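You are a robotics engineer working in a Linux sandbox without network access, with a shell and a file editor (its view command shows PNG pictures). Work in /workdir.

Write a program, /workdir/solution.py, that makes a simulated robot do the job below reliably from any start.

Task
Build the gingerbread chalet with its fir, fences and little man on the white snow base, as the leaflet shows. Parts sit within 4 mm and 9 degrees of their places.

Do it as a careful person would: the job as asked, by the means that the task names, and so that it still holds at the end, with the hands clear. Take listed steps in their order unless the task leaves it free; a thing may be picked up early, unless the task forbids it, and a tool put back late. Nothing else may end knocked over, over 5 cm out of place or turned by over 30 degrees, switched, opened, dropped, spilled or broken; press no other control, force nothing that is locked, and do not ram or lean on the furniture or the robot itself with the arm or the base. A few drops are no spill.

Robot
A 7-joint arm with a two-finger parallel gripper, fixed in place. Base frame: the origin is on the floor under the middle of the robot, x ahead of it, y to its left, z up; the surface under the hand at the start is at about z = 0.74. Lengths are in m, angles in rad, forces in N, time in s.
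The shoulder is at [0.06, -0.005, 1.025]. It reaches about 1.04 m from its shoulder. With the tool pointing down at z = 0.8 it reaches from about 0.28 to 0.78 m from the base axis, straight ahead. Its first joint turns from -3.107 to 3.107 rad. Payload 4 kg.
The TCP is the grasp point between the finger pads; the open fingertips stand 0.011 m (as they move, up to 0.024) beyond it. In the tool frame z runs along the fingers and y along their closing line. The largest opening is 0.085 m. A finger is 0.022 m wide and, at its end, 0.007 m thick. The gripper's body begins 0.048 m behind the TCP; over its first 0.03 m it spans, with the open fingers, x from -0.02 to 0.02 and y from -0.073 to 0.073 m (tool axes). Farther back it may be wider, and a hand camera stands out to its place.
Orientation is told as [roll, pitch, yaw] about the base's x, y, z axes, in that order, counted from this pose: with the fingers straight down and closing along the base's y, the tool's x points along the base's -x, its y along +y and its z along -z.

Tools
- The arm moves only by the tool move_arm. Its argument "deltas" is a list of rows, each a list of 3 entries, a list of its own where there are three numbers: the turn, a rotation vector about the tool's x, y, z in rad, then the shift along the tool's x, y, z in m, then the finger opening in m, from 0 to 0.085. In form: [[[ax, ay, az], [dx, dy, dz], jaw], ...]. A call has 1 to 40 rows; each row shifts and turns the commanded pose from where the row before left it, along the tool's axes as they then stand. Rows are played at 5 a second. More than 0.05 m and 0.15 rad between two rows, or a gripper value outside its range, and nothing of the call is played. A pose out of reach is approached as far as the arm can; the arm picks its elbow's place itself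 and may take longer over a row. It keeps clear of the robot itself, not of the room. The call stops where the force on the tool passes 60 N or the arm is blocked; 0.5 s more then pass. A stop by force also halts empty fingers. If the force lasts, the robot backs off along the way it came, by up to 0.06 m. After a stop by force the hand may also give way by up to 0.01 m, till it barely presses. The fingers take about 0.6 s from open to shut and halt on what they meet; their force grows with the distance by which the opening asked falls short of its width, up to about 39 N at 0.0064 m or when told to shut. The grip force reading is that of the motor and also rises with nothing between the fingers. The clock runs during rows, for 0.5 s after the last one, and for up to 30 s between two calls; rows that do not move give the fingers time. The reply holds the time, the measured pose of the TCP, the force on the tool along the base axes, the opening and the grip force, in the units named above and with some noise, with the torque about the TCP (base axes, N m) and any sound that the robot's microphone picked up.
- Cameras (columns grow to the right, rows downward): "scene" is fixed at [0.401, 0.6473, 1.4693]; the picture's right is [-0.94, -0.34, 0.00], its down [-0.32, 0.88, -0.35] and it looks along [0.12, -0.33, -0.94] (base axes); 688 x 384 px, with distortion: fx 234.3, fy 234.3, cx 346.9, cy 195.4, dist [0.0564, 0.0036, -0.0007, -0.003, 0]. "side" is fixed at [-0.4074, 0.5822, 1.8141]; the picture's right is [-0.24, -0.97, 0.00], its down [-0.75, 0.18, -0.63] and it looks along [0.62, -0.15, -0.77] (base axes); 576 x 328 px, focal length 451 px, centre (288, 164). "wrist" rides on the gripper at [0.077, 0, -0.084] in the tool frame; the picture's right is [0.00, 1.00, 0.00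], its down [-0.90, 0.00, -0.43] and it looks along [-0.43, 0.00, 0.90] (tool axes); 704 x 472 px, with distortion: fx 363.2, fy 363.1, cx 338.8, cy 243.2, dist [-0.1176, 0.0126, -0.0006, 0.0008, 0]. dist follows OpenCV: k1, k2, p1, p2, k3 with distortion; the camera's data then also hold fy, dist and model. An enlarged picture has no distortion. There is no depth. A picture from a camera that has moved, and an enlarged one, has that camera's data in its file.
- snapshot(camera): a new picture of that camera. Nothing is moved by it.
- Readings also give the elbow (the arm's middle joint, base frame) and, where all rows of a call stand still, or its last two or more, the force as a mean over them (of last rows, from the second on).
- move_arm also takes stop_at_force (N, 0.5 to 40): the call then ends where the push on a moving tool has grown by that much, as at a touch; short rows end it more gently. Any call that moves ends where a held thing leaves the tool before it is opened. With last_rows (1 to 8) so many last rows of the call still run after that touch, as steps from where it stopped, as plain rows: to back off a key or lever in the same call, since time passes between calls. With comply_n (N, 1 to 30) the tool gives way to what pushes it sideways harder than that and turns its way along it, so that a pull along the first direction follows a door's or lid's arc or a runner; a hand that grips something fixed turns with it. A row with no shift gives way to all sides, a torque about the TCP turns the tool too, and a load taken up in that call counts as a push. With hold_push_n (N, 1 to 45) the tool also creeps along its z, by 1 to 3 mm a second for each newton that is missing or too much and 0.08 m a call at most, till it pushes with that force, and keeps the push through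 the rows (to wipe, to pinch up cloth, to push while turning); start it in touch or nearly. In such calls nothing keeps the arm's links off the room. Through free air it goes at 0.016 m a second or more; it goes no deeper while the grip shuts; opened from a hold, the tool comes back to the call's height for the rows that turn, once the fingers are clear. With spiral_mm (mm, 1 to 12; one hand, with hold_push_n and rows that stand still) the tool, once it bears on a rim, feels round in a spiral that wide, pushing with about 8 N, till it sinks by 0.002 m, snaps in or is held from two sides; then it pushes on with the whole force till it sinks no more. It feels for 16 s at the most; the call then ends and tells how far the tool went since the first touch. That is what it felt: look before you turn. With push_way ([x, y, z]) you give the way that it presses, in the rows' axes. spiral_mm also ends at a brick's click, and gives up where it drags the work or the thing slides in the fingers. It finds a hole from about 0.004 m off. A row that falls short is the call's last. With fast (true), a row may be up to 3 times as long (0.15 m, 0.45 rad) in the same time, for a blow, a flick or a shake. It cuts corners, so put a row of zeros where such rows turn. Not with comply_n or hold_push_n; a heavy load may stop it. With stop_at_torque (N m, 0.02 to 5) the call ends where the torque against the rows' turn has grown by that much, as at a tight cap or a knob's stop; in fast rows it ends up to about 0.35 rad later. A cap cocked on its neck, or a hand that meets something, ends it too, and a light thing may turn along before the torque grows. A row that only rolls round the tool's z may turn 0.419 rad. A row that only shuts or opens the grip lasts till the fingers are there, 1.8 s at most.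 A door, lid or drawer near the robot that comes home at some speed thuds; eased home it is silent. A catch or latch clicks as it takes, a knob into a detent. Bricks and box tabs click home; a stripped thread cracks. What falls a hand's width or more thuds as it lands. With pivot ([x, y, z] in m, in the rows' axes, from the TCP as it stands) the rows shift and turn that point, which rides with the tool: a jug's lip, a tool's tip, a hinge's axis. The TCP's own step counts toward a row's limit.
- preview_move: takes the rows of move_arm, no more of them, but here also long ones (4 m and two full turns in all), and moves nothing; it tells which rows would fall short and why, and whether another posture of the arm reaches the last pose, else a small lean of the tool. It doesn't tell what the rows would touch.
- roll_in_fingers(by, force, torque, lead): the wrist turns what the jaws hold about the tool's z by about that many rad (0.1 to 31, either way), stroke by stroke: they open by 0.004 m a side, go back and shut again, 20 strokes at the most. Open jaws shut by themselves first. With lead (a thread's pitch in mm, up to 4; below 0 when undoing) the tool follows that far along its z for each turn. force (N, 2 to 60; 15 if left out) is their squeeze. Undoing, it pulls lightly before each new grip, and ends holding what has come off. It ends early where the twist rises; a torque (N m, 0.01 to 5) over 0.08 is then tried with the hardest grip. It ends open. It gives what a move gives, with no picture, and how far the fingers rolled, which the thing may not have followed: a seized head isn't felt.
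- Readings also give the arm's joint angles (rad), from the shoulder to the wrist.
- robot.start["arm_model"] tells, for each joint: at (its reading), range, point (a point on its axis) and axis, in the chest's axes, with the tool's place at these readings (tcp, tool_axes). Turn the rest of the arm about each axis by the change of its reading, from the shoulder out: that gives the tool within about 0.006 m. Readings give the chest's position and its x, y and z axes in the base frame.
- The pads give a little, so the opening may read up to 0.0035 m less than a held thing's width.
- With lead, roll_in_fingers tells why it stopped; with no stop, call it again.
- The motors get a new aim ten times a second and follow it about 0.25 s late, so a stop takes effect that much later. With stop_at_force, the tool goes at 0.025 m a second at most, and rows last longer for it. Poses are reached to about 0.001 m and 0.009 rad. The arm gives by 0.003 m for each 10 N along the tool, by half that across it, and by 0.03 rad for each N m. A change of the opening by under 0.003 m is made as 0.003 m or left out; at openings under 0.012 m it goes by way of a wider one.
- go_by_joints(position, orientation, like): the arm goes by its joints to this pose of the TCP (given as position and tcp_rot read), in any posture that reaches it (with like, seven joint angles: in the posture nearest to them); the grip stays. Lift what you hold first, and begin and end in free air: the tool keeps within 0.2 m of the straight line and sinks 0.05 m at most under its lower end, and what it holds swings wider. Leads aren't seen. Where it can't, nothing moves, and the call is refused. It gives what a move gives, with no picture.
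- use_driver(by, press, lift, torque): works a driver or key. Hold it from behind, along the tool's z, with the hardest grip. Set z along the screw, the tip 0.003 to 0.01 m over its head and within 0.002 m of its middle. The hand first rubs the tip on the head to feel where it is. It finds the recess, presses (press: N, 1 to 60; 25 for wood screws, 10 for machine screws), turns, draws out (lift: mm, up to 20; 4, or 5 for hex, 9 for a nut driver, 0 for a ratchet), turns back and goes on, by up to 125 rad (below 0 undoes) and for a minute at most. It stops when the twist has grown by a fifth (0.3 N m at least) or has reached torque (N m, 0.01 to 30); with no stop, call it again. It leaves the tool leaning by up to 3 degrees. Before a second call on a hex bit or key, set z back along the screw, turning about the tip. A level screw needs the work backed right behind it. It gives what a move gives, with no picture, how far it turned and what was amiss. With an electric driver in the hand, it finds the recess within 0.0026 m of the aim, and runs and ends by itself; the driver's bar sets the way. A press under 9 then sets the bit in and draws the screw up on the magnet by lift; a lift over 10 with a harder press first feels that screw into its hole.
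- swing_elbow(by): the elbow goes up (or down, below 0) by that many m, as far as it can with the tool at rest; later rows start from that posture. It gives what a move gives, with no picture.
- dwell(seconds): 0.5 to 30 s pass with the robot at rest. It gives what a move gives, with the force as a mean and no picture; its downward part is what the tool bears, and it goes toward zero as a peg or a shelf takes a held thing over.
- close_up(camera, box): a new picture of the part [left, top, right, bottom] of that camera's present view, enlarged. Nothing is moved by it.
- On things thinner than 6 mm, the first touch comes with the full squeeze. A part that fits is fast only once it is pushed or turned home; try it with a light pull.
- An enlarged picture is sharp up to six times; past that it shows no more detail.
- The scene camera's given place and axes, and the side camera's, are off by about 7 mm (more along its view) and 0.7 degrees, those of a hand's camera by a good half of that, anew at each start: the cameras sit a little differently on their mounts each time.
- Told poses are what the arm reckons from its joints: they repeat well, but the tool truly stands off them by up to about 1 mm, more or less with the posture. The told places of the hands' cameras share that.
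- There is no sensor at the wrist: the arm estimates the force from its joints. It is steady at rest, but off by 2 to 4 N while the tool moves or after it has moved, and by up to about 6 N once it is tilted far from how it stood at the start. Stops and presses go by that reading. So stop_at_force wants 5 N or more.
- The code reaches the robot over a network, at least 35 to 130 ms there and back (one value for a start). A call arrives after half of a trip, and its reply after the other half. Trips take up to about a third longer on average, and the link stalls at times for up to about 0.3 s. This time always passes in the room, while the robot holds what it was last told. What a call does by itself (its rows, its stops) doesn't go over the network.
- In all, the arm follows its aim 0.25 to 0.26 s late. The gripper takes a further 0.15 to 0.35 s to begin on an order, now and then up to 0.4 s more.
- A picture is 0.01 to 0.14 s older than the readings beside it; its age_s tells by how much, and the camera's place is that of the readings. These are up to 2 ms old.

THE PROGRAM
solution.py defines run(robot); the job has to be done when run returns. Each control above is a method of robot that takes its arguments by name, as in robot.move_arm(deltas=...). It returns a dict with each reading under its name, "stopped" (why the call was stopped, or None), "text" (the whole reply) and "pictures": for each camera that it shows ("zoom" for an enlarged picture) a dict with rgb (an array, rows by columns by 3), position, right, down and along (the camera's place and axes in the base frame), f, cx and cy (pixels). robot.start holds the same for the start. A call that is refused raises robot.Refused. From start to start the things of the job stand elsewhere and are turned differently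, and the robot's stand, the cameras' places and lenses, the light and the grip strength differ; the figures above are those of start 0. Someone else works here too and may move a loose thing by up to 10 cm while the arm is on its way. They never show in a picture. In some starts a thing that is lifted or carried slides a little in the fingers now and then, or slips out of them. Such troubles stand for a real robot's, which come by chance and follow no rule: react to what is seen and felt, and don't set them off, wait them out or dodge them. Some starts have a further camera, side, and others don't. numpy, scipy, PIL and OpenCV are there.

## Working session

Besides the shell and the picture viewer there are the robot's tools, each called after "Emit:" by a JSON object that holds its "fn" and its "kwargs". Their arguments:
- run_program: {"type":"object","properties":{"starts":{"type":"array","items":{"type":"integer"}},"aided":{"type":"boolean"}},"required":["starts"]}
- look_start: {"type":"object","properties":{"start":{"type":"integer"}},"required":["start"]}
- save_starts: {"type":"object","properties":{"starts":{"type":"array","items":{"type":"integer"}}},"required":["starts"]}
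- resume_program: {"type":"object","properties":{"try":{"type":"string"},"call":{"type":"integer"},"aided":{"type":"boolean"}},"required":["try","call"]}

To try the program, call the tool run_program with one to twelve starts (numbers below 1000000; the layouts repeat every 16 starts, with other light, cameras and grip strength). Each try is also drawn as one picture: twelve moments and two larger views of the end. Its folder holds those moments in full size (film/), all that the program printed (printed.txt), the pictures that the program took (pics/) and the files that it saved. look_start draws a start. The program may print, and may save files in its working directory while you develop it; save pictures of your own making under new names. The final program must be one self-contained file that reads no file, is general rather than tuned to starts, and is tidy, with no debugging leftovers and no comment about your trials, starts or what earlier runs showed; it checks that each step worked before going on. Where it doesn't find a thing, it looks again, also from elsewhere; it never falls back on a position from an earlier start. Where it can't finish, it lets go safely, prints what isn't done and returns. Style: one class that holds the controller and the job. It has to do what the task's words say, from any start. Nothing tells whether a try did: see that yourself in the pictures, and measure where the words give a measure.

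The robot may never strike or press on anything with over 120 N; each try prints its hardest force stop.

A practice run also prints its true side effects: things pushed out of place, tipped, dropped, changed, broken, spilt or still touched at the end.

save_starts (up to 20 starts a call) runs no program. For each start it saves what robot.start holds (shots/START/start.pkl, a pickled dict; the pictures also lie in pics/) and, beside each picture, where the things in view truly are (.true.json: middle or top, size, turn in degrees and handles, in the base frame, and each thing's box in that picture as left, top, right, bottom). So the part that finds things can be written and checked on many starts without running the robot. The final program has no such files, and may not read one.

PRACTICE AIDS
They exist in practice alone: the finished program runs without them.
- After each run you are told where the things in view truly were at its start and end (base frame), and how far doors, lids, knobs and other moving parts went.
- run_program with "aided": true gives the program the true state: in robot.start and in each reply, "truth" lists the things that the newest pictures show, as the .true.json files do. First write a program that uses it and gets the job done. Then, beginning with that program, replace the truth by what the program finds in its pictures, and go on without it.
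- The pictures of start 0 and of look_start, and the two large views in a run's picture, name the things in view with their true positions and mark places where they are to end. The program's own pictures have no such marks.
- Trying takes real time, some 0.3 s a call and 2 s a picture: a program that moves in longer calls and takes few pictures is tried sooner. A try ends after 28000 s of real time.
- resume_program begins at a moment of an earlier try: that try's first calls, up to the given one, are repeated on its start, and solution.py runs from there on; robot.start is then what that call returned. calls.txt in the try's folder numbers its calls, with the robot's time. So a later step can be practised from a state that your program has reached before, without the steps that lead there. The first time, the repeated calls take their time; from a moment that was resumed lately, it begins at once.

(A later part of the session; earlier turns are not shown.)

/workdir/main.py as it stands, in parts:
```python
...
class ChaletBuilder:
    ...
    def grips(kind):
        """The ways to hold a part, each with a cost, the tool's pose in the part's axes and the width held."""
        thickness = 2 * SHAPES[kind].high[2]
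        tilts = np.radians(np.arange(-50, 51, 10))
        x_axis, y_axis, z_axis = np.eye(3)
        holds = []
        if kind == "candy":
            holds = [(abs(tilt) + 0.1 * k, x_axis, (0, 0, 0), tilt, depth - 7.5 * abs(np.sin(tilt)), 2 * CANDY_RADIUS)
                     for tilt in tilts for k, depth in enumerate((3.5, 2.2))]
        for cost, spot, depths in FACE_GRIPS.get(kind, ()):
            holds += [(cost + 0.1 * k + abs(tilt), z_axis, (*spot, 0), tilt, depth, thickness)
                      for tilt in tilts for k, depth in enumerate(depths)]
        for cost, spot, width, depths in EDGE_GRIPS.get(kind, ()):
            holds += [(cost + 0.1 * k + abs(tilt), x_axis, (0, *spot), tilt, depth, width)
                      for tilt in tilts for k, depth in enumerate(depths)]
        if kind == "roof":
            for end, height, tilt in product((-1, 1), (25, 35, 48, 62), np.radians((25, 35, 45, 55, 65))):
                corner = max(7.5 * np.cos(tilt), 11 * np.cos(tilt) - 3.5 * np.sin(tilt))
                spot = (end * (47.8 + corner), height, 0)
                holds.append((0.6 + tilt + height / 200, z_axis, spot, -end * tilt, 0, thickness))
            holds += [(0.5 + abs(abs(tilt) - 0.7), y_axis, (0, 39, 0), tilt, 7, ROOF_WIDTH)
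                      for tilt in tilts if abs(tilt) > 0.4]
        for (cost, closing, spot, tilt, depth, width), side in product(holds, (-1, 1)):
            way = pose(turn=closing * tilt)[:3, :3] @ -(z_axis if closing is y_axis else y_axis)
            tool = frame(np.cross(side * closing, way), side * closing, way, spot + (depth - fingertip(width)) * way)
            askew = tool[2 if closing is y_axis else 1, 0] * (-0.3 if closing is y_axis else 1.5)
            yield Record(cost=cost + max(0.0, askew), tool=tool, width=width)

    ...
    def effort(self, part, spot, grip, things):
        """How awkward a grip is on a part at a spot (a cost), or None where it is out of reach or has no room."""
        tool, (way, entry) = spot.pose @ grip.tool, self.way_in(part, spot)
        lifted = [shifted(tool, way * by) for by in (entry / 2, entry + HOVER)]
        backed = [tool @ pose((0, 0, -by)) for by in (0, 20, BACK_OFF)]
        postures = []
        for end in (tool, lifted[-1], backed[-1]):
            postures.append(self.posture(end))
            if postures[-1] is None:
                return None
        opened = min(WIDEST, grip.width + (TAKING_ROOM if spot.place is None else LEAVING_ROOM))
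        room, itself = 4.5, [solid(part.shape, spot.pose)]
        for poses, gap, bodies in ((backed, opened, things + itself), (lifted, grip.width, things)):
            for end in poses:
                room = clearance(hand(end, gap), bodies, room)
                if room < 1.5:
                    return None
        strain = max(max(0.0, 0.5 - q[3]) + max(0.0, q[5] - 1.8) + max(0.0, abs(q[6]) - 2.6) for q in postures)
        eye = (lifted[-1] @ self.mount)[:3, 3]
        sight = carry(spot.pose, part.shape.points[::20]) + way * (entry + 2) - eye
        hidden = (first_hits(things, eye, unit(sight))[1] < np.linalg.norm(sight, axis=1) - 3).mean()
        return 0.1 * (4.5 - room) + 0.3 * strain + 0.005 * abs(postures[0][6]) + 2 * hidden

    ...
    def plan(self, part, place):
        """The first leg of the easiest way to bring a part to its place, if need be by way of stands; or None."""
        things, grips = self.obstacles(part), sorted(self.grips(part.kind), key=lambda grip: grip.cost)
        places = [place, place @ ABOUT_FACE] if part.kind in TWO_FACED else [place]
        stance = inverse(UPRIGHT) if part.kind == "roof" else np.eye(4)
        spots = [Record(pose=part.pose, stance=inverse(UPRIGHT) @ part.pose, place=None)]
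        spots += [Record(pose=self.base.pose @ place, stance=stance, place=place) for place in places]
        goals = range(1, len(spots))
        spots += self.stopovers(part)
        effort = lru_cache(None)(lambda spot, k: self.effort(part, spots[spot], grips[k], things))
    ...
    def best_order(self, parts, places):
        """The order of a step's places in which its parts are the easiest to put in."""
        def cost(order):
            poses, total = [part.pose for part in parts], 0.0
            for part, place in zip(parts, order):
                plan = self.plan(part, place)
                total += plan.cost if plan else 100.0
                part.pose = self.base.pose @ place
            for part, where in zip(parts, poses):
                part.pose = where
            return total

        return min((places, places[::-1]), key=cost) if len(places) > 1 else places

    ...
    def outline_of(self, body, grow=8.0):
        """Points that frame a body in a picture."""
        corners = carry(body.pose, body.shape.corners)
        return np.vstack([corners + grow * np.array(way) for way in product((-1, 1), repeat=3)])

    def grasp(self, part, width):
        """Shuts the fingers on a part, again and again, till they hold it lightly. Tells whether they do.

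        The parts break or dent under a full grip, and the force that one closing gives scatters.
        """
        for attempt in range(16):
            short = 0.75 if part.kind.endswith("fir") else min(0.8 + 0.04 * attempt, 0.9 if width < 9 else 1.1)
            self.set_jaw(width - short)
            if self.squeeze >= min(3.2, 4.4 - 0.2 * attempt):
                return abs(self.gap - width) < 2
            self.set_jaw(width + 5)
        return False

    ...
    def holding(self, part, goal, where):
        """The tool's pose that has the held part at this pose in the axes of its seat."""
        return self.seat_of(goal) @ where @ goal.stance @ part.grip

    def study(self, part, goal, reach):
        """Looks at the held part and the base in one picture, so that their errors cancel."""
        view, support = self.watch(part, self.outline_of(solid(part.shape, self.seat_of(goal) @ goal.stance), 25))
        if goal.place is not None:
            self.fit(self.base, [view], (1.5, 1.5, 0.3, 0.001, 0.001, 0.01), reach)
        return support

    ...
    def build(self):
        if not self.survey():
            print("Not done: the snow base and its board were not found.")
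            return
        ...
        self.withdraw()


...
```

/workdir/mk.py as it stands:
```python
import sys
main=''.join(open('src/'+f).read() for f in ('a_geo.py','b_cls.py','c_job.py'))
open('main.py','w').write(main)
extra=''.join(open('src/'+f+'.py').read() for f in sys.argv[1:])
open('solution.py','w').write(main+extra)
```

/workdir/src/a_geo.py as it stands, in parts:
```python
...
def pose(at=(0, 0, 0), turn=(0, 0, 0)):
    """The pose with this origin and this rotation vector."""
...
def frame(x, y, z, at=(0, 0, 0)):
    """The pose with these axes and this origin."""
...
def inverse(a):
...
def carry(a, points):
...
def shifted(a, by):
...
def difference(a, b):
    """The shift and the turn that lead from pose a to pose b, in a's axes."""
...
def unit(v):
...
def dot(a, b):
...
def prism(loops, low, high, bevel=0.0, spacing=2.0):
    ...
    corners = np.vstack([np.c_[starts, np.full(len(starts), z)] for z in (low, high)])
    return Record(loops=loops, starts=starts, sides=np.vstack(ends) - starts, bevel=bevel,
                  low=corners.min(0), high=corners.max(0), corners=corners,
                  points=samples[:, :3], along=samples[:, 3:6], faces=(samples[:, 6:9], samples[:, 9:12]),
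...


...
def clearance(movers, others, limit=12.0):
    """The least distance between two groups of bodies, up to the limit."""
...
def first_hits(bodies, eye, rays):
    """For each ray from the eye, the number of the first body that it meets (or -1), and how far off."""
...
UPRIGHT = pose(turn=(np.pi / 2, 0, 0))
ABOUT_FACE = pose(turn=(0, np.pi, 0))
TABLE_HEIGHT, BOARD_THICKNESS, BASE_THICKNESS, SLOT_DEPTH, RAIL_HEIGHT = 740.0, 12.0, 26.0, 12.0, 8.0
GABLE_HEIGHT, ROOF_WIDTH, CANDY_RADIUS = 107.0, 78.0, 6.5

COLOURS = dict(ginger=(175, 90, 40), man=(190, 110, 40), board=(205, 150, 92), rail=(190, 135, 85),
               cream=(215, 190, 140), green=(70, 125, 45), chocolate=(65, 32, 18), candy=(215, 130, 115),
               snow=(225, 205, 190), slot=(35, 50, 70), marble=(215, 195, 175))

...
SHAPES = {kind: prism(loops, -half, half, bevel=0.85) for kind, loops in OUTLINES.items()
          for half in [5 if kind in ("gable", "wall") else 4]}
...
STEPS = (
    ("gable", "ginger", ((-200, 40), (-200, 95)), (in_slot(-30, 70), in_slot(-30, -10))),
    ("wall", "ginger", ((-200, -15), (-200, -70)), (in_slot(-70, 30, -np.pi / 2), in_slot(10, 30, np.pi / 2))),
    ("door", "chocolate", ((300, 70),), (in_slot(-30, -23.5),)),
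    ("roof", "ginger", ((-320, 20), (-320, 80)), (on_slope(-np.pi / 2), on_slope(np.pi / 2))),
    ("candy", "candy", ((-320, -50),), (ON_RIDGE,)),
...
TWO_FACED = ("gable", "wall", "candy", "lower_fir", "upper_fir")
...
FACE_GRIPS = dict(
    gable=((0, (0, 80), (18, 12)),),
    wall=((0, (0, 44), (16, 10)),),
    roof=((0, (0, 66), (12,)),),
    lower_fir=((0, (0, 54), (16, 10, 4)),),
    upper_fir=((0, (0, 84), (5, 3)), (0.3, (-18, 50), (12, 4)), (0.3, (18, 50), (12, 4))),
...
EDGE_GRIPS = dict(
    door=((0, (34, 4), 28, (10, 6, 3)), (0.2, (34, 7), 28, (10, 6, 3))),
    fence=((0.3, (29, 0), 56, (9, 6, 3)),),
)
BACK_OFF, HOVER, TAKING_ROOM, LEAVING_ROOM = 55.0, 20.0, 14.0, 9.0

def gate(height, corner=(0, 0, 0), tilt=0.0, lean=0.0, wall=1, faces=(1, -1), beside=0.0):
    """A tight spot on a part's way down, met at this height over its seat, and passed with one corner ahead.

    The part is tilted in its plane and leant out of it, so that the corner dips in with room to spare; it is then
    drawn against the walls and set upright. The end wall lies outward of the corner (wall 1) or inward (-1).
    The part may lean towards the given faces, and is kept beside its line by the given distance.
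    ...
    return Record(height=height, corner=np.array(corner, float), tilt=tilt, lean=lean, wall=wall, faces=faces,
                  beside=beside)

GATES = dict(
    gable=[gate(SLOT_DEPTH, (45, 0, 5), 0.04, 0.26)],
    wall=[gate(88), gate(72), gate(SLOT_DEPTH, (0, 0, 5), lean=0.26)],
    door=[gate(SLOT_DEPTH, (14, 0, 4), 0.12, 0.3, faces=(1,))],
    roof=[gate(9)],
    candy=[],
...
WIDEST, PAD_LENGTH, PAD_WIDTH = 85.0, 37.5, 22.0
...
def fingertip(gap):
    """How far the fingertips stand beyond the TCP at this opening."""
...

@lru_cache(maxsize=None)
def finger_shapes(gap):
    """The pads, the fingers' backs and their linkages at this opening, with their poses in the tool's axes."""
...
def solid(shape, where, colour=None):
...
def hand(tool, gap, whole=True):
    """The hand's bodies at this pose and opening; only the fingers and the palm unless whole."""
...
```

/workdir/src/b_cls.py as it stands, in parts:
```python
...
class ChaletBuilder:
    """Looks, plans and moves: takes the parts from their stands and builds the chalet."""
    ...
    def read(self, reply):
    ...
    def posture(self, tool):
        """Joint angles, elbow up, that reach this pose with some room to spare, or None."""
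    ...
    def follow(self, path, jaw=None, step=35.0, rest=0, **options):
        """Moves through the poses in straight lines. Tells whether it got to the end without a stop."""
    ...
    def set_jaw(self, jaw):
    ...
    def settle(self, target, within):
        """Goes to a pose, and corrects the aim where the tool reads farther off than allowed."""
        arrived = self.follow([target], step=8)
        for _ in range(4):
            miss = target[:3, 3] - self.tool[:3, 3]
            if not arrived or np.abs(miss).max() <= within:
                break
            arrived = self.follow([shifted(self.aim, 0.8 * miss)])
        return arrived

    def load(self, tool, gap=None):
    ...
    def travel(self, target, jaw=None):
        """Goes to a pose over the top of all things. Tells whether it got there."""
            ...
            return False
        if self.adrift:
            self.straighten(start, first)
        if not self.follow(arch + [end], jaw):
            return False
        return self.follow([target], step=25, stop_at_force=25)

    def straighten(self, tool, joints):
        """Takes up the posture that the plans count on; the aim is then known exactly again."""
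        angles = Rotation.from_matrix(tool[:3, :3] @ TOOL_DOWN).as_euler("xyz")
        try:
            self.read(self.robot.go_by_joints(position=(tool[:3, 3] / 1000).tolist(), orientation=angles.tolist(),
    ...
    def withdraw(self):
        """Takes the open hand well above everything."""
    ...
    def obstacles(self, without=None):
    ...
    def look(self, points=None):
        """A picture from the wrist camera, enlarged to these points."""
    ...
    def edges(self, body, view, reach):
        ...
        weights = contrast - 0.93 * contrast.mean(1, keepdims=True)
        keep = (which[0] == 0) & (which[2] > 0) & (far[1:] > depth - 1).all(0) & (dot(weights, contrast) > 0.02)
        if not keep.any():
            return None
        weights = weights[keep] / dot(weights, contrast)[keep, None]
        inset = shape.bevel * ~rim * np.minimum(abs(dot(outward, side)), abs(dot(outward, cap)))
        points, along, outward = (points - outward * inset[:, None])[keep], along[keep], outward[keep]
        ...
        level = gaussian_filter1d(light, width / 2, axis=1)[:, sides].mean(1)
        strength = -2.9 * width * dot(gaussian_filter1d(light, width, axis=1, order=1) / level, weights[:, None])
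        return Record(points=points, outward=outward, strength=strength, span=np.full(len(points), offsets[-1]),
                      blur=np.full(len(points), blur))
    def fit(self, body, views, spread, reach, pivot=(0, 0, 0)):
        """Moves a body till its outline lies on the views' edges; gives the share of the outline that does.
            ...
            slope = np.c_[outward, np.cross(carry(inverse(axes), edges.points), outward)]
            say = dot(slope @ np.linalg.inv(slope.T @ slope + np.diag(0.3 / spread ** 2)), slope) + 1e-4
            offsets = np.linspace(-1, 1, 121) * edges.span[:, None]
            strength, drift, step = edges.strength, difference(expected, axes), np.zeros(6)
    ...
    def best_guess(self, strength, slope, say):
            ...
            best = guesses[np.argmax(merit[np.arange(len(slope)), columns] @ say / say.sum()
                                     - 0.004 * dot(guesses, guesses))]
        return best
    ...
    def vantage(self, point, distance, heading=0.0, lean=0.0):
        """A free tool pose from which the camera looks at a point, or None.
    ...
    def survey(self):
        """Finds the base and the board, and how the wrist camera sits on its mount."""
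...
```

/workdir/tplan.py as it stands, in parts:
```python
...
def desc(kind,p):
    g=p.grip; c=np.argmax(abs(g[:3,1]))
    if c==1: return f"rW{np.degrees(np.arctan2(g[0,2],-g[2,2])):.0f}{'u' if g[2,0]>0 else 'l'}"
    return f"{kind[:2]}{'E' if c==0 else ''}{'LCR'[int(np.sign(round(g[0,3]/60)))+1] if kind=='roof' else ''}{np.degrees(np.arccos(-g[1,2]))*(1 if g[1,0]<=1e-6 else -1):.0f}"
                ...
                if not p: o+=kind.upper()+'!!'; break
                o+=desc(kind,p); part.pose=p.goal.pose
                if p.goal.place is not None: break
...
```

```bash
cd /workdir && cp -r src src_bak3 && python3 - <<'E'
s=open('src/a_geo.py').read()
def rep(a,b):
    global s
    assert a in s, a
    s=s.replace(a,b)
rep('''COLOURS = dict(ginger=(175, 90, 40), man=(190, 110, 40), board=(205, 150, 92), rail=(190, 135, 85),
               cream=(215, 190, 140), green=(70, 125, 45), chocolate=(65, 32, 18), candy=(215, 130, 115),
               snow=(225, 205, 190), slot=(35, 50, 70), marble=(215, 195, 175))''',
'''COLOURS = dict(ginger=(140, 78, 42), man=(165, 112, 55), board=(165, 135, 100), rail=(150, 116, 82),
               cream=(175, 152, 112), green=(72, 110, 55), chocolate=(65, 42, 32), candy=(180, 115, 115),
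               snow=(183, 185, 189), slot=(30, 45, 65), marble=(172, 170, 168))''')
rep('''    return Record(loops=loops, starts=starts, sides=np.vstack(ends) - starts, bevel=bevel,
                  low=corners.min(0), high=corners.max(0), corners=corners,''','''    return Record(loops=loops, starts=starts, sides=np.vstack(ends) - starts, bevel=bevel, corners=corners,
                  low=corners.min(0), high=corners.max(0), middle=(corners.min(0) + corners.max(0)) / 2,''')
rep('''    roof=((0, (0, 66), (12,)),),''','''    roof=((0, (0, 50), (10, 0)),),''')
rep('''def gate(height, corner=(0, 0, 0), tilt=0.0, lean=0.0, wall=1, faces=(1, -1), beside=0.0):''','''def gate(height, corner=(0, 0, 0), tilt=0.0, lean=0.0, wall=1, faces=(1, -1), beside=0.0, room=1.2):''')
rep('''    The part is tilted in its plane and leant out of it, so that the corner dips in with room to spare; it is then
''','''    The part is tilted in its plane and leant out of it, so that the corner dips in with some room; it is then
''')
rep('''                  beside=beside)''','''                  beside=beside, room=room)''')
rep('''    roof=[gate(9)],''','''    roof=[gate(11.5, beside=-1.2)],''')
open('src/a_geo.py','w').write(s)

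s=open('src/b_cls.py').read()
rep('''        """Goes to a pose, and corrects the aim where the tool reads farther off than allowed."""
        arrived = self.follow([target], step=8)
        for _ in range(4):
            miss = target[:3, 3] - self.tool[:3, 3]
            if not arrived or np.abs(miss).max() <= within:
                break
            arrived = self.follow([shifted(self.aim, 0.8 * miss)])
        return arrived
''','''        """Corrects the aim at a pose while the tool reads farther off it than allowed."""
        for _ in range(4):
            miss = self.tool[:3, 3] - target[:3, 3]
            if np.abs(miss).max() <= within:
                break
            self.aim = shifted(self.aim, 0.7 * miss)
            if not self.follow([target]):
                return False
        return True
''')
rep('''        if self.adrift:
            self.straighten(start, first)
        if not self.follow(arch + [end], jaw):
            return False
        return self.follow([target], step=25, stop_at_force=25)

    def straighten(self, tool, joints):
        """Takes up the posture that the plans count on; the aim is then known exactly again."""
''','''        if self.adrift:
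            self.straighten(start, first)
        if not self.follow(arch + [end], jaw):
            return False
        self.straighten(end, self.joints)
        return self.follow([target], step=25, stop_at_force=25)

    def straighten(self, tool, joints):
        """Takes up a pose in the posture nearest to these joint angles; the aim is then known exactly again."""
''')
rep('''        keep = (which[0] == 0) & (which[2] > 0) & (far[1:] > depth - 1).all(0) & (dot(weights, contrast) > 0.02)
        if not keep.any():
            return None
        weights = weights[keep] / dot(weights, contrast)[keep, None]
''','''        keep = (which[0] == 0) & (far[1:] > depth - 1).all(0) & contrast.any(1)
        if not keep.any():
            return None
        expected = dot(weights, contrast)[keep, None]
''')
rep('''        strength = -2.9 * width * dot(gaussian_filter1d(light, width, axis=1, order=1) / level, weights[:, None])
''','''        change = -2.9 * width * gaussian_filter1d(light, width, axis=1, order=1) / level
        plain = np.linalg.norm(change - 0.6 * change.mean(2, keepdims=True), axis=2) / 0.17
        strength = np.where(expected > 0.03, dot(change, weights[keep, None]) / expected, plain)
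''')
rep('''            say = dot(slope @ np.linalg.inv(slope.T @ slope + np.diag(0.3 / spread ** 2)), slope) + 1e-4
''','''            leverage = dot(slope @ np.linalg.inv(slope.T @ slope + np.diag(0.3 / spread ** 2)), slope)
            say = np.clip(leverage, 1e-4, 0.15)
''')
rep("- 0.004 * dot(guesses, guesses))]","- 0.007 * dot(guesses, guesses))]")
open('src/b_cls.py','w').write(s)
E
cat > src/c_job.py <<'E'

    def outline_of(self, body, grow=8.0):
        """Points that frame a body in a picture."""
        corners = carry(body.pose, body.shape.corners)
        return np.vstack([corners + grow * np.array(way) for way in product((-1, 1), repeat=3)])

    def outlooks(self, part):
        """Up to two tool poses, well apart, from which the camera sees much of a part."""
        middle, things = carry(part.pose, part.shape.middle), self.obstacles(part)
        size, found = part.shape.high - part.shape.low, []
        for heading in np.linspace(-2.4, 2.4, 9):
            tool = self.vantage(middle, 200, heading, 0.7) if part.lost else self.vantage(middle, 180, heading, 0.7)
            if tool is not None:
                eye = (tool @ self.mount)[:3, 3]
                ray, sight = unit(middle - eye), carry(part.pose, part.shape.points[::9]) - eye
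                free = first_hits(things, eye, unit(sight))[1] > np.linalg.norm(sight, axis=1) - 2
                area = abs(ray @ part.pose[:3, :3]) @ (size.min() / size)
                turn = np.linalg.norm(difference(self.tool, tool)[3:])
                found.append(Record(merit=free.mean() * (area + 0.3) - 0.03 * turn, ray=ray, tool=tool))
        found.sort(key=lambda each: -each.merit)
        return [each.tool for each in found[:1] + [each for each in found if each.ray @ found[0].ray < 0.75][:1]]

    def find_at(self, part, where):
        """Looks whether a part is at or near a pose, from one side and in doubt from two."""
        part.pose, views = where, []
        for tool, shift, turn in zip(self.outlooks(part), (1.5, 6), (0.025, 0.15)):
            part.pose = where
            if self.travel(tool, WIDEST):
                views.append(self.look(self.outline_of(part, 15)))
            spread = np.r_[[shift] * 3, turn, turn, turn * (part.kind != "candy")]
            if self.fit(part, views, spread, 3.5 * shift, part.shape.middle) > 0.6:
                if len(views) == 2 or self.apart(part, where) < 0.5:
                    return True
        return False

    @staticmethod
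    def apart(part, where):
        """How far a part is from a pose, as a share of what is allowed."""
        middle = pose(part.shape.middle)
        miss = difference(where @ middle, part.pose @ middle)
        if part.kind == "candy":
            miss[3:] = np.cross(where[:3, 2], part.pose[:3, 2])
        return max(np.linalg.norm(miss[:3]) / 4, np.linalg.norm(miss[3:]) / np.radians(9))

    def locate(self, part, guesses):
        """Finds a part, trying the likely poses first. Tells whether it did."""
        part.lost = not any(self.find_at(part, where) for where in guesses)
        return not part.lost

    # ------------------------------------------------------------------------------ planning

    @staticmethod
    def grips(kind):
        """The ways to hold a part, each with a cost, the tool's pose in the part's axes and the width held."""
        thickness = 2 * SHAPES[kind].high[2]
        tilts = np.radians(np.arange(-50, 51, 10))
        x_axis, y_axis, z_axis = np.eye(3)
        holds = []
        if kind == "candy":
            holds = [(abs(tilt) + 0.1 * k, x_axis, (0, 0, 0), tilt, depth - pad_corner(tilt), 2 * CANDY_RADIUS)
                     for tilt in tilts for k, depth in enumerate((3.5, 2.2))]
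        for cost, spot, depths in FACE_GRIPS.get(kind, ()):
            holds += [(cost + 0.1 * k + abs(tilt), z_axis, (*spot, 0), tilt, depth, thickness)
                      for tilt in tilts for k, depth in enumerate(depths)]
        for cost, spot, width, depths in EDGE_GRIPS.get(kind, ()):
            holds += [(cost + 0.1 * k + abs(tilt), x_axis, (0, *spot), tilt, depth, width)
                      for tilt in tilts for k, depth in enumerate(depths)]
        if kind == "roof":
            holds += [(0.5 + 0.2 * k + 0.5 * abs(tilt), y_axis, (-3 * np.sin(tilt), 39, pad_corner(tilt) - depth),
                       tilt, 0, ROOF_WIDTH) for tilt in tilts for k, depth in enumerate((8, 3.3, 2.2))]
        for (cost, closing, spot, tilt, depth, width), side in product(holds, (-1, 1)):
            way = pose(turn=closing * tilt)[:3, :3] @ -(z_axis if closing is y_axis else y_axis)
            tool = frame(np.cross(side * closing, way), side * closing, way, spot + (depth - fingertip(width)) * way)
            askew = tool[2 if closing is y_axis else 1, 0] * (-0.3 if closing is y_axis else 1.5)
            yield Record(cost=cost + max(0.0, askew), tool=tool, width=width)

    def goals(self, part, place):
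        """The spots at which a part is in this place on the base.

        A spot has a seat (y leads out of it), the part's stance in the seat's axes and the gates on the way in.
        """
        stance = inverse(UPRIGHT) if part.kind == "roof" else np.eye(4)
        return [Record(seat=self.base.pose @ each @ inverse(stance), stance=stance, gates=GATES[part.kind], place=each)
                for each in ([place, place @ ABOUT_FACE] if part.kind in TWO_FACED else [place])]

    def stopovers(self, part):
        """The spots at which a part can be set down in an empty stand, to be gripped anew."""
        stances, gates = [np.eye(4)], [gate(RAIL_HEIGHT, (0, 0, part.shape.high[2]), lean=0.26, room=2.2)]
        if part.kind == "roof":
            stances += [pose((side * 39, 58, 0), (0, 0, side * np.pi / 2)) for side in (-1, 1)]
        stands = [other.stand for other in self.parts if other is part or other.place is not None
                  and (part.kind, other.kind) in (("roof", "roof"), ("roof", "wall"))]
        return [Record(seat=stand @ facing, stance=stance, gates=gates * (part.kind != "candy"), place=None)
                for stand, facing, stance in product(stands, (np.eye(4), ABOUT_FACE), stances)]

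    def origin(self, part, place):
        """The spot at which a part is now."""
        spot = min(self.stopovers(part) + self.goals(part, place),
                   key=lambda spot: self.apart(part, spot.seat @ spot.stance))
        if self.apart(part, spot.seat @ spot.stance) > 4:
            spot = Record(seat=pose(part.pose[:3, 3]) @ UPRIGHT, gates=[])
        return Record(seat=spot.seat, stance=inverse(spot.seat) @ part.pose, gates=spot.gates, place=None)

    @staticmethod
    def entry(spot):
        """The distance from a spot within which a part must keep to its way."""
        return max([0.0] + [each.height for each in spot.gates])

    def effort(self, part, spot, grip, things):
        """How awkward a grip is on a part at a spot (a cost), or None where it is out of reach or has no room."""
        where, way, entry = spot.seat @ spot.stance, spot.seat[:3, 1], self.entry(spot)
        lifted = [shifted(where @ grip.tool, way * by) for by in (entry / 2, entry + HOVER)]
        backed = [where @ grip.tool @ pose((0, 0, -by)) for by in (0, 20, BACK_OFF)]
        postures = []
        for end in (backed[0], lifted[-1], backed[-1]):
            postures.append(self.posture(end))
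            if postures[-1] is None:
                return None
        opened = min(WIDEST, grip.width + (TAKING_ROOM if spot.place is None else LEAVING_ROOM))
        room, itself = 4.5, [solid(part.shape, where)]
        for poses, gap, bodies in ((backed, opened, things + itself), ([backed[0]] + lifted, grip.width, things)):
            for end in poses:
                room = clearance(hand(end, gap), bodies, room)
                if room < 1.5:
                    return None
        strain = max(max(0.0, 0.5 - q[3]) + max(0.0, q[5] - 1.8) + max(0.0, abs(q[6]) - 2.6) for q in postures)
        eye = (lifted[-1] @ self.mount)[:3, 3]
        sight = carry(where, part.shape.points[::20]) + way * (entry + 2) - eye
        hidden = (first_hits(things, eye, unit(sight))[1] < np.linalg.norm(sight, axis=1) - 3).mean()
        return 0.1 * (4.5 - room) + 0.3 * strain + 0.005 * abs(postures[0][6]) + 2 * hidden

    def plan(self, part, place):
        """The first leg of the easiest way to bring a part to its place, if need be by way of stands; or None."""
        things, grips = self.obstacles(part), sorted(self.grips(part.kind), key=lambda grip: grip.cost)
        spots = [self.origin(part, place)] + self.goals(part, place)
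        onward = dict.fromkeys(range(1, len(spots)), 0.0)
        stops = range(len(spots), len(spots) + len(self.stopovers(part)))
        spots += self.stopovers(part)
        effort = lru_cache(None)(lambda spot, k: self.effort(part, spots[spot], grips[k], things))

        def leg(known, other):
            best = (np.inf, 0)
            for k, grip in enumerate(grips):
                if grip.cost < best[0] and effort(known, k) is not None and effort(other, k) is not None:
                    best = min(best, (grip.cost + effort(known, k) + effort(other, k), k))
            return best

        for _ in range(3):
            cost, k, spot = min((first + rest, k, spot) for spot, rest in onward.items() for first, k in [leg(0, spot)])
            if cost < np.inf:
                return Record(cost=cost, grip=grips[k].tool, width=grips[k].width, origin=spots[0], goal=spots[spot])
            onward = {stop: min(2 + rest + leg(spot, stop)[0] for spot, rest in onward.items()) for stop in stops}
            onward = {stop: rest for stop, rest in onward.items() if rest < np.inf}
            if not onward:
                break
        return None

    def best_order(self, parts, places):
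        """The order of a step's places in which its parts are the easiest to put in."""
        def cost(order):
            poses, total = [part.pose for part in parts], 0.0
            for part, place in zip(parts, order):
                plan = self.plan(part, place)
                total += plan.cost if plan else 100.0
                part.pose, part.place = self.base.pose @ place, place
            for part, where in zip(parts, poses):
                part.pose, part.place = where, None
            return total

        return min((places, places[::-1]), key=cost) if len(places) > 1 else places

    # ------------------------------------------------------------------------------ handling

    def grasp(self, part, width):
        """Shuts the fingers on a part, again and again, till they hold it lightly. Tells whether they do.

        The parts break or dent under a full grip, and the force that one closing gives scatters.
        """
        for attempt in range(18):
            self.set_jaw(width - (0.75 if part.kind.endswith("fir") else 0.8))
            if self.squeeze >= (3.2 if width < 12 else 2.3) - 0.15 * max(0, attempt - 6):
                return abs(self.gap - width) < 2
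            self.set_jaw(width + 5)
        return False

    def holds(self):
        return self.held is not None and self.squeeze > 0.6

    def pick(self, part, plan, sure):
        """Takes a part with the planned grip and lifts it clear. Tells whether the hand holds it."""
        back = pose((0, 0, -BACK_OFF))
        if not self.travel(part.pose @ plan.grip @ back, plan.width + TAKING_ROOM):
            return False
        spread = (2, 0.3, 2, 0.02, 0.02, 0) if part.kind != "candy" else (2, 0.5, 2, 0, 0.02, 0)
        spread = abs(plan.origin.stance[:3, :3].T) @ np.reshape(spread, (2, 3)).T
        if self.fit(part, [self.look(self.outline_of(part))], spread.T.ravel(), 7) < (0.25 if sure else 0.5):
            return False
        take = part.pose @ plan.grip
        if not (self.follow([take @ back]) and self.follow([take], step=10, stop_at_force=10)
                and self.settle(take, 0.8) and self.grasp(part, plan.width)):
            self.let_go(plan.width)
            return False
        miss = difference(take, self.tool) * (1, 0, 1, 0, 1, 0)
        self.held, part.grip, part.place = part, plan.grip @ pose(miss[:3], miss[3:]), None
        self.pull_out(part, plan.origin)
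        return self.holds()

    def pull_out(self, part, spot):
        """Takes the held part clear of a spot, the way that it goes in."""
        height = carry(inverse(spot.seat), (self.aim @ inverse(part.grip) @ inverse(spot.stance))[:3, 3])[1]
        self.follow([shifted(self.aim, spot.seat[:3, 1] * max(0.0, self.entry(spot) + HOVER - height))], step=6)

    def let_go(self, width):
        """Opens the fingers and draws them back."""
        self.set_jaw(width + LEAVING_ROOM)
        self.held = None
        self.follow([self.aim @ pose((0, 0, -BACK_OFF))], step=12)

    def watch(self, part, points=None):
        """Looks how the held part sits in the fingers. Gives the view and how the part has moved, in its own axes."""
        before, outline = part.grip, self.outline_of(solid(part.shape, self.tool @ inverse(part.grip)), 5)
        view = self.look(outline if points is None else np.vstack([outline, points]))
        closing, tried = np.argmax(abs(before[:3, 1])), []
        for sliding in (1.5, 5):
            spread = np.r_[[sliding] * 3, [0.006] * 3]
            spread[[closing, closing + 3]] = 0.4, sliding / 50
            part.pose = self.tool @ inverse(before)
            support = self.fit(part, [view], spread, 2 + 2.2 * sliding, before[:3, 3])
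            tried.append((support - 0.05 * sliding, part.pose))
            if support > 0.7:
                break
        part.pose = max(tried, key=lambda each: each[0])[1]
        part.grip = inverse(part.pose) @ self.tool
        return view, before @ inverse(part.grip)

    def study(self, part, goal, reach):
        """Looks at the held part and the base in one picture, so that their errors cancel."""
        view, _ = self.watch(part, self.outline_of(solid(part.shape, goal.seat @ goal.stance), 25))
        if goal.place is not None:
            self.fit(self.base, [view], (1.5, 1.5, 0.3, 0.001, 0.001, 0.01), reach)
            goal.seat = self.base.pose @ goal.place @ inverse(goal.stance)

    @staticmethod
    def holding(part, goal, where):
        """The tool's pose that has the held part at this pose in the axes of its seat."""
        return goal.seat @ where @ goal.stance @ part.grip

    def threading(self, part, goal, tight, aside):
        """The tool's poses that take the held part up to a gate and through it, leaning as far as there is room."""
        things = self.obstacles(part)
        end = np.sign((goal.stance @ part.grip @ self.mount)[0, 3])
        for share, face in product((1.0, 0.7, 0.4, 0.0), tight.faces):
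            corner = tight.corner * (end, 1, face)
            towards = tight.room * np.array([end * tight.wall * (tight.tilt > 0), 0, face * (share * tight.lean > 0)])

            def dipped(depth, along, across, tilt, lean):
                at = corner + aside + (0, tight.height - depth, tight.beside) + towards * (along, 0, across)
                turn = pose(turn=(face * lean * share * tight.lean, 0, 0)) @ pose(turn=(0, 0, -end * tilt * tight.tilt))
                return self.holding(part, goal, pose(at) @ turn @ pose(-corner))

            lowest = dipped(2, 0, 0, 1, 1)
            if self.posture(lowest) is not None and clearance(hand(lowest, self.gap), things) > 2.5:
                break
        stages = [(-3, 0, 0, 0, 0), (-3, -1, -1, 1, 1), (1.4, -1, -1, 1, 1)]
        if tight.tilt:
            stages += [(1.4, 0.7, -1, 1, 1), (1.6, 0.5, -1, 0, 1)]
        if share * tight.lean:
            stages += [(1.6, 0.25, 0.5, 0, 1), (3.0, 0.15, 0.35, 0, 0)]
        stages = np.array(stages + [(3.5, 0, 0, 0, 0)])
        legs = []
        for before, after in zip(stages, stages[1:]):
            count = int(abs(after - before) @ (0.4, 0, 0, 20 * tight.tilt, 20 * tight.lean)) + 1
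            legs.append([dipped(*stage) for stage in np.linspace(before, after, count + 1)[1:]])
        return [dipped(*stages[0])] + legs[0], [tool for leg in legs[1:] for tool in leg + leg[-1:]]

    def went_in(self, part, goal, path):
        """Follows a path into a spot. Tells whether the part went along and was not pushed back in the fingers."""
        if not self.follow(path, step=3, stop_at_force=10) or not self.holds():
            return False
        corners = part.shape.corners
        return abs((carry(self.watch(part)[1], corners) - corners) @ goal.stance[1, :3]).max() < 1.5

    def thread(self, part, goal, tight):
        """Takes the held part through a gate; where it doesn't go through, it tries anew a little aside."""
        for attempt in range(5):
            aside = self.random.normal(size=3) * (1, 0, 1) * min(0.3 * attempt, 0.7)
            approach, passage = self.threading(part, goal, tight, aside)
            if (self.follow(approach, step=8, stop_at_force=12) and self.settle(approach[-1], 0.5)
                    and self.went_in(part, goal, passage)):
                return True
            self.follow([shifted(self.aim, 6 * goal.seat[:3, 1])], step=3)
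            if not self.holds():
                break
            self.study(part, goal, 2)
        return False

    def put(self, part, goal):
        """Takes the held part to a spot and down into its seat. Tells whether it is there, still held."""
        entry = self.entry(goal)
        if not self.travel(self.holding(part, goal, pose((0, entry + HOVER, 0)))) or not self.holds():
            return False
        self.study(part, goal, 6)
        self.follow([self.holding(part, goal, pose((0, entry + 5, 0)))], step=8)
        self.study(part, goal, 2)
        if all(self.thread(part, goal, tight) for tight in goal.gates):
            if self.went_in(part, goal, [self.holding(part, goal, pose((0, 0.5, 0)))]) or goal.place is None:
                return self.holds()
        self.pull_out(part, goal)
        return False

    def bring(self, part, place):
        """Brings a part to its place, starting anew after each mishap. Tells whether it is there."""
        for attempt in range(8):
            plan = self.plan(part, place)
            if plan is None:
                return False
            guesses = [plan.origin.seat @ plan.origin.stance]
            self.pick(part, plan, sure=attempt > 0)
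            for goal in (plan.goal, plan.goal, plan.origin):
                if self.holds() and self.put(part, goal):
                    guesses.insert(0, goal.seat @ goal.stance)
                    break
            if self.held:
                self.let_go(plan.width)
            if not self.locate(part, guesses):
                return False
            for goal in self.goals(part, place):
                if self.apart(part, goal.seat @ goal.stance) < 0.8:
                    part.place = goal.place
                    return True
        return False

    def build(self):
        if not self.survey():
            print("Not done: the snow base and its board were not found.")
            return
        for kind, _, _, places in STEPS:
            parts = [part for part in self.parts if part.kind == kind]
            for part, place in zip(parts, self.best_order(parts, places)):
                if not self.bring(part, place):
                    print("Not done:", part.kind)
        self.withdraw()


def run(robot):
    ChaletBuilder(robot).build()
E
python3 - <<'E'
s=open('/workdir/src/a_geo.py').read()
s=s.replace('''@lru_cache(maxsize=None)
def finger_shapes''','''def pad_corner(tilt):
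    """How much lower than the middle of its tip a pad reaches when it is tilted in its plane."""
    return max(7.5 * abs(np.sin(tilt)), 11 * abs(np.sin(tilt)) - 3.5 * np.cos(tilt))


@lru_cache(maxsize=None)
def finger_shapes''')
open('/workdir/src/a_geo.py','w').write(s)
s=open('/workdir/src/c_job.py').read()
s=s.replace("self.vantage(middle, 200, heading, 0.7) if part.lost else self.vantage(middle, 180, heading, 0.7)","self.vantage(middle, 190, heading, 0.7)")
open('/workdir/src/c_job.py','w').write(s)
s=open('/workdir/tplan.py').read()
s=s.replace("part.pose=p.goal.pose","part.pose=p.goal.seat@p.goal.stance").replace("{'u' if g[2,0]>0 else 'l'}\"","{'u' if g[2,0]>0 else 'l'}{p.cost:.1f}\"")
open('/workdir/tplan.py','w').write(s)
E
python3 mk.py dev exp1; (python3 tplan.py 0 1 2 3 4 5 6 7 > /tmp/a.txt 2>&1 & python3 tplan.py 8 9 10 11 12 13 14 15 > /tmp/b.txt 2>&1; wait); cat /tmp/a.txt /tmp/b.txt
```

```text
0 ga0 ga0 wa0 wa0 doE-20 roC0 roC30[-161  -70   58]>rW0l1.1 caE0 lo0 up0 feE0 feE0 ma0 21
1 ga0 ga0 wa0 wa0 doE20 roC10 roC0[-200  -70    0]>roC30[-359   20   58]>rW20u1.3 caE0 lo0 up30 feE0 feE10 ma0 27
2 ga0 ga0 wa0 wa0 doE20 roC10 roC10[-161  -15   58]>rW50u1.6 caE0 lo0 up0 feE0 feE0 ma0 23
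3 ga0 ga10 wa0 wa0 doE20 roC0 roC40[-161  -70   58]>rW-10l1.3 caE0 lo0 up20 feE0 feE0 ma0 25
4 ga0 ga0 wa0 wa0 doE20 roC10 roC40[-161  -15   58]>rW-40u1.4 caE0 lo0 up0 feE0 feE0 ma0 23
5 ga0 ga0 wa0 wa0 doE20 roC10 roC10[-359   80   58]>rW30u1.4 caE0 lo0 up0 feE0 feE0 ma0 19
6 ga0 ga0 wa0 wa0 doE20 roC0 roC10[-200  -70    0]>roC30[-359   20   58]>rW20u1.3 caE0 lo0 up0 feE0 feE0 ma0 45
7 ga0 ga0 wa0 wa0 doE20 roC0 roC0[-161  -15   58]>rW50u1.5 caE0 lo0 up0 feE0 feE0 ma0 20
8 ga0 ga0 wa0 wa0 doE-20 roC0 roC30[-161  -70   58]>rW0l1.1 caE0 lo0 up0 feE0 feE0 ma0 21
9 ga0 ga0 wa0 wa0 doE20 roC10 roC0[-200  -70    0]>roC30[-359   20   58]>rW20u1.3 caE0 lo0 up30 feE0 feE10 ma0 29
10 ga0 ga0 wa0 wa0 doE20 roC0[-200  -70    0]>roC10 roC50[-161  -70   58]>rW-20u1.3 caE0 lo0 up0 feE0 feE0 ma0 28
11 ga0 ga0 wa0 wa0 doE20 roC0 roC30[-359   20   58]>rW0l1.2 caE0 lo0 up0 feE0 feE0 ma0 22
12 ga0 ga0 wa0 wa0 doE20 roC0 roC10[-359   80   58]>rW40u1.4 caE0 lo0 up0 feE0 feE0 ma0 24
13 ga0 ga0 wa0 wa0 doE20 roC10 roC30[-161  -15   58]>rW-40u1.5 caE0 lo0 up0 feE0 feE0 ma0 26
14 ga0 ga0 wa0 wa0 doE20 roC0 roC10[-161  -15   58]>rW50u1.5 caE0 lo0 up0 feE0 feE0 ma0 20
15 ga0 ga20 wa0 wa0 doE20 roC10 roC30[-200  -70    0]>roC30[-359   20   58]>rW20u1.3 caE0 lo0 up0 feE0 feE0 ma0 41
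```

```bash
cd /workdir && python3 - <<'E'
s=open('src/c_job.py').read()
def rep(a,b):
    global s
    assert a in s, a
    s=s.replace(a,b)
rep('''        postures = []
        for end in (backed[0]''','''        postures, steepness = [], -backed[0][2, 2]
        if steepness < 0.4:
            return None
        for end in (backed[0]''')
rep('''        return 0.1 * (4.5 - room) + 0.3 * strain + 0.005 * abs(postures[0][6]) + 2 * hidden''','''        return (0.1 * (4.5 - room) + 0.3 * strain + 0.005 * abs(postures[0][6]) + 2 * hidden
                + 2 * max(0.0, 0.65 - steepness))''')
rep("0.5 + 0.2 * k + 0.5 * abs(tilt), y_axis","0.5 + 0.2 * k + 0.3 * abs(tilt), y_axis")
rep("tilts = np.radians(np.arange(-50, 51, 10))","tilts = np.radians(np.arange(-60, 61, 10))")
open('src/c_job.py','w').write(s)
E
python3 mk.py dev exp1; (python3 tplan.py 0 1 2 3 4 5 6 7 > /tmp/a.txt 2>&1 & python3 tplan.py 8 9 10 11 12 13 14 15 > /tmp/b.txt 2>&1; wait); cat /tmp/a.txt /tmp/b.txt | sed 's/.*doE/doE/'
```

```text
doE-20 roC0 roC40[-161  -15   58]>rW-50u1.7 caE0 lo0 up0 feE0 feE0 ma0 21
doE20 roC10 roC0[-200  -70    0]>roC40[-359   80   58]>rW40u1.5 caE0 lo0 up30 feE0 feE10 ma0 25
doE20 roC10 roC40[-359   80   58]>rW40u1.5 caE0 lo0 up0 feE0 feE0 ma0 22
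doE20 roC0 roC40[-161  -70   58]>rW-40u1.6 caE0 lo0 up20 feE0 feE0 ma0 22
doE20 roC10 roC40[-161  -15   58]>rW-40u1.5 caE0 lo0 up0 feE0 feE0 ma0 20
doE20 roC10 roC0[-200  -70    0]>roC40[-359   80   58]>rW40u1.5 caE0 lo0 up0 feE0 feE0 ma0 28
doE20 roC0 roC-60[-161  -70   58]>rW-40u1.5 caE0 lo0 up0 feE0 feE0 ma0 21
doE20 roC0 roC40[-161  -15   58]>rW50u1.8 caE0 lo0 up0 feE0 feE0 ma0 16
doE-20 roC0 roC40[-161  -15   58]>rW-50u1.7 caE0 lo0 up0 feE0 feE0 ma0 21
doE20 roC10 roC0[-200  -70    0]>roC40[-359   80   58]>rW40u1.5 caE0 lo0 up30 feE0 feE10 ma0 26
doE20 roC0[-200  -70    0]>roC10 roC50[-161  -70   58]>rW-40u1.6 caE0 lo0 up0 feE0 feE0 ma0 27
doE20 roC0 roC30[-359   80   58]>rW40u1.5 caE0 lo0 up0 feE0 feE0 ma0 18
doE20 roC0 roC40[-161  -15   58]>rW-50u1.8 caE0 lo0 up0 feE0 feE0 ma0 20
doE20 roC10 roC40[-161  -15   58]>rW-40u1.5 caE0 lo0 up0 feE0 feE0 ma0 22
doE20 roC0 roC40[-359   80   58]>rW40u1.5 caE0 lo0 up0 feE0 feE0 ma0 18
doE20 roC10 roC30[-200  -70    0]>roC30[-359   80   58]>rW40u1.5 caE0 lo0 up0 feE0 feE0 ma0 32
```

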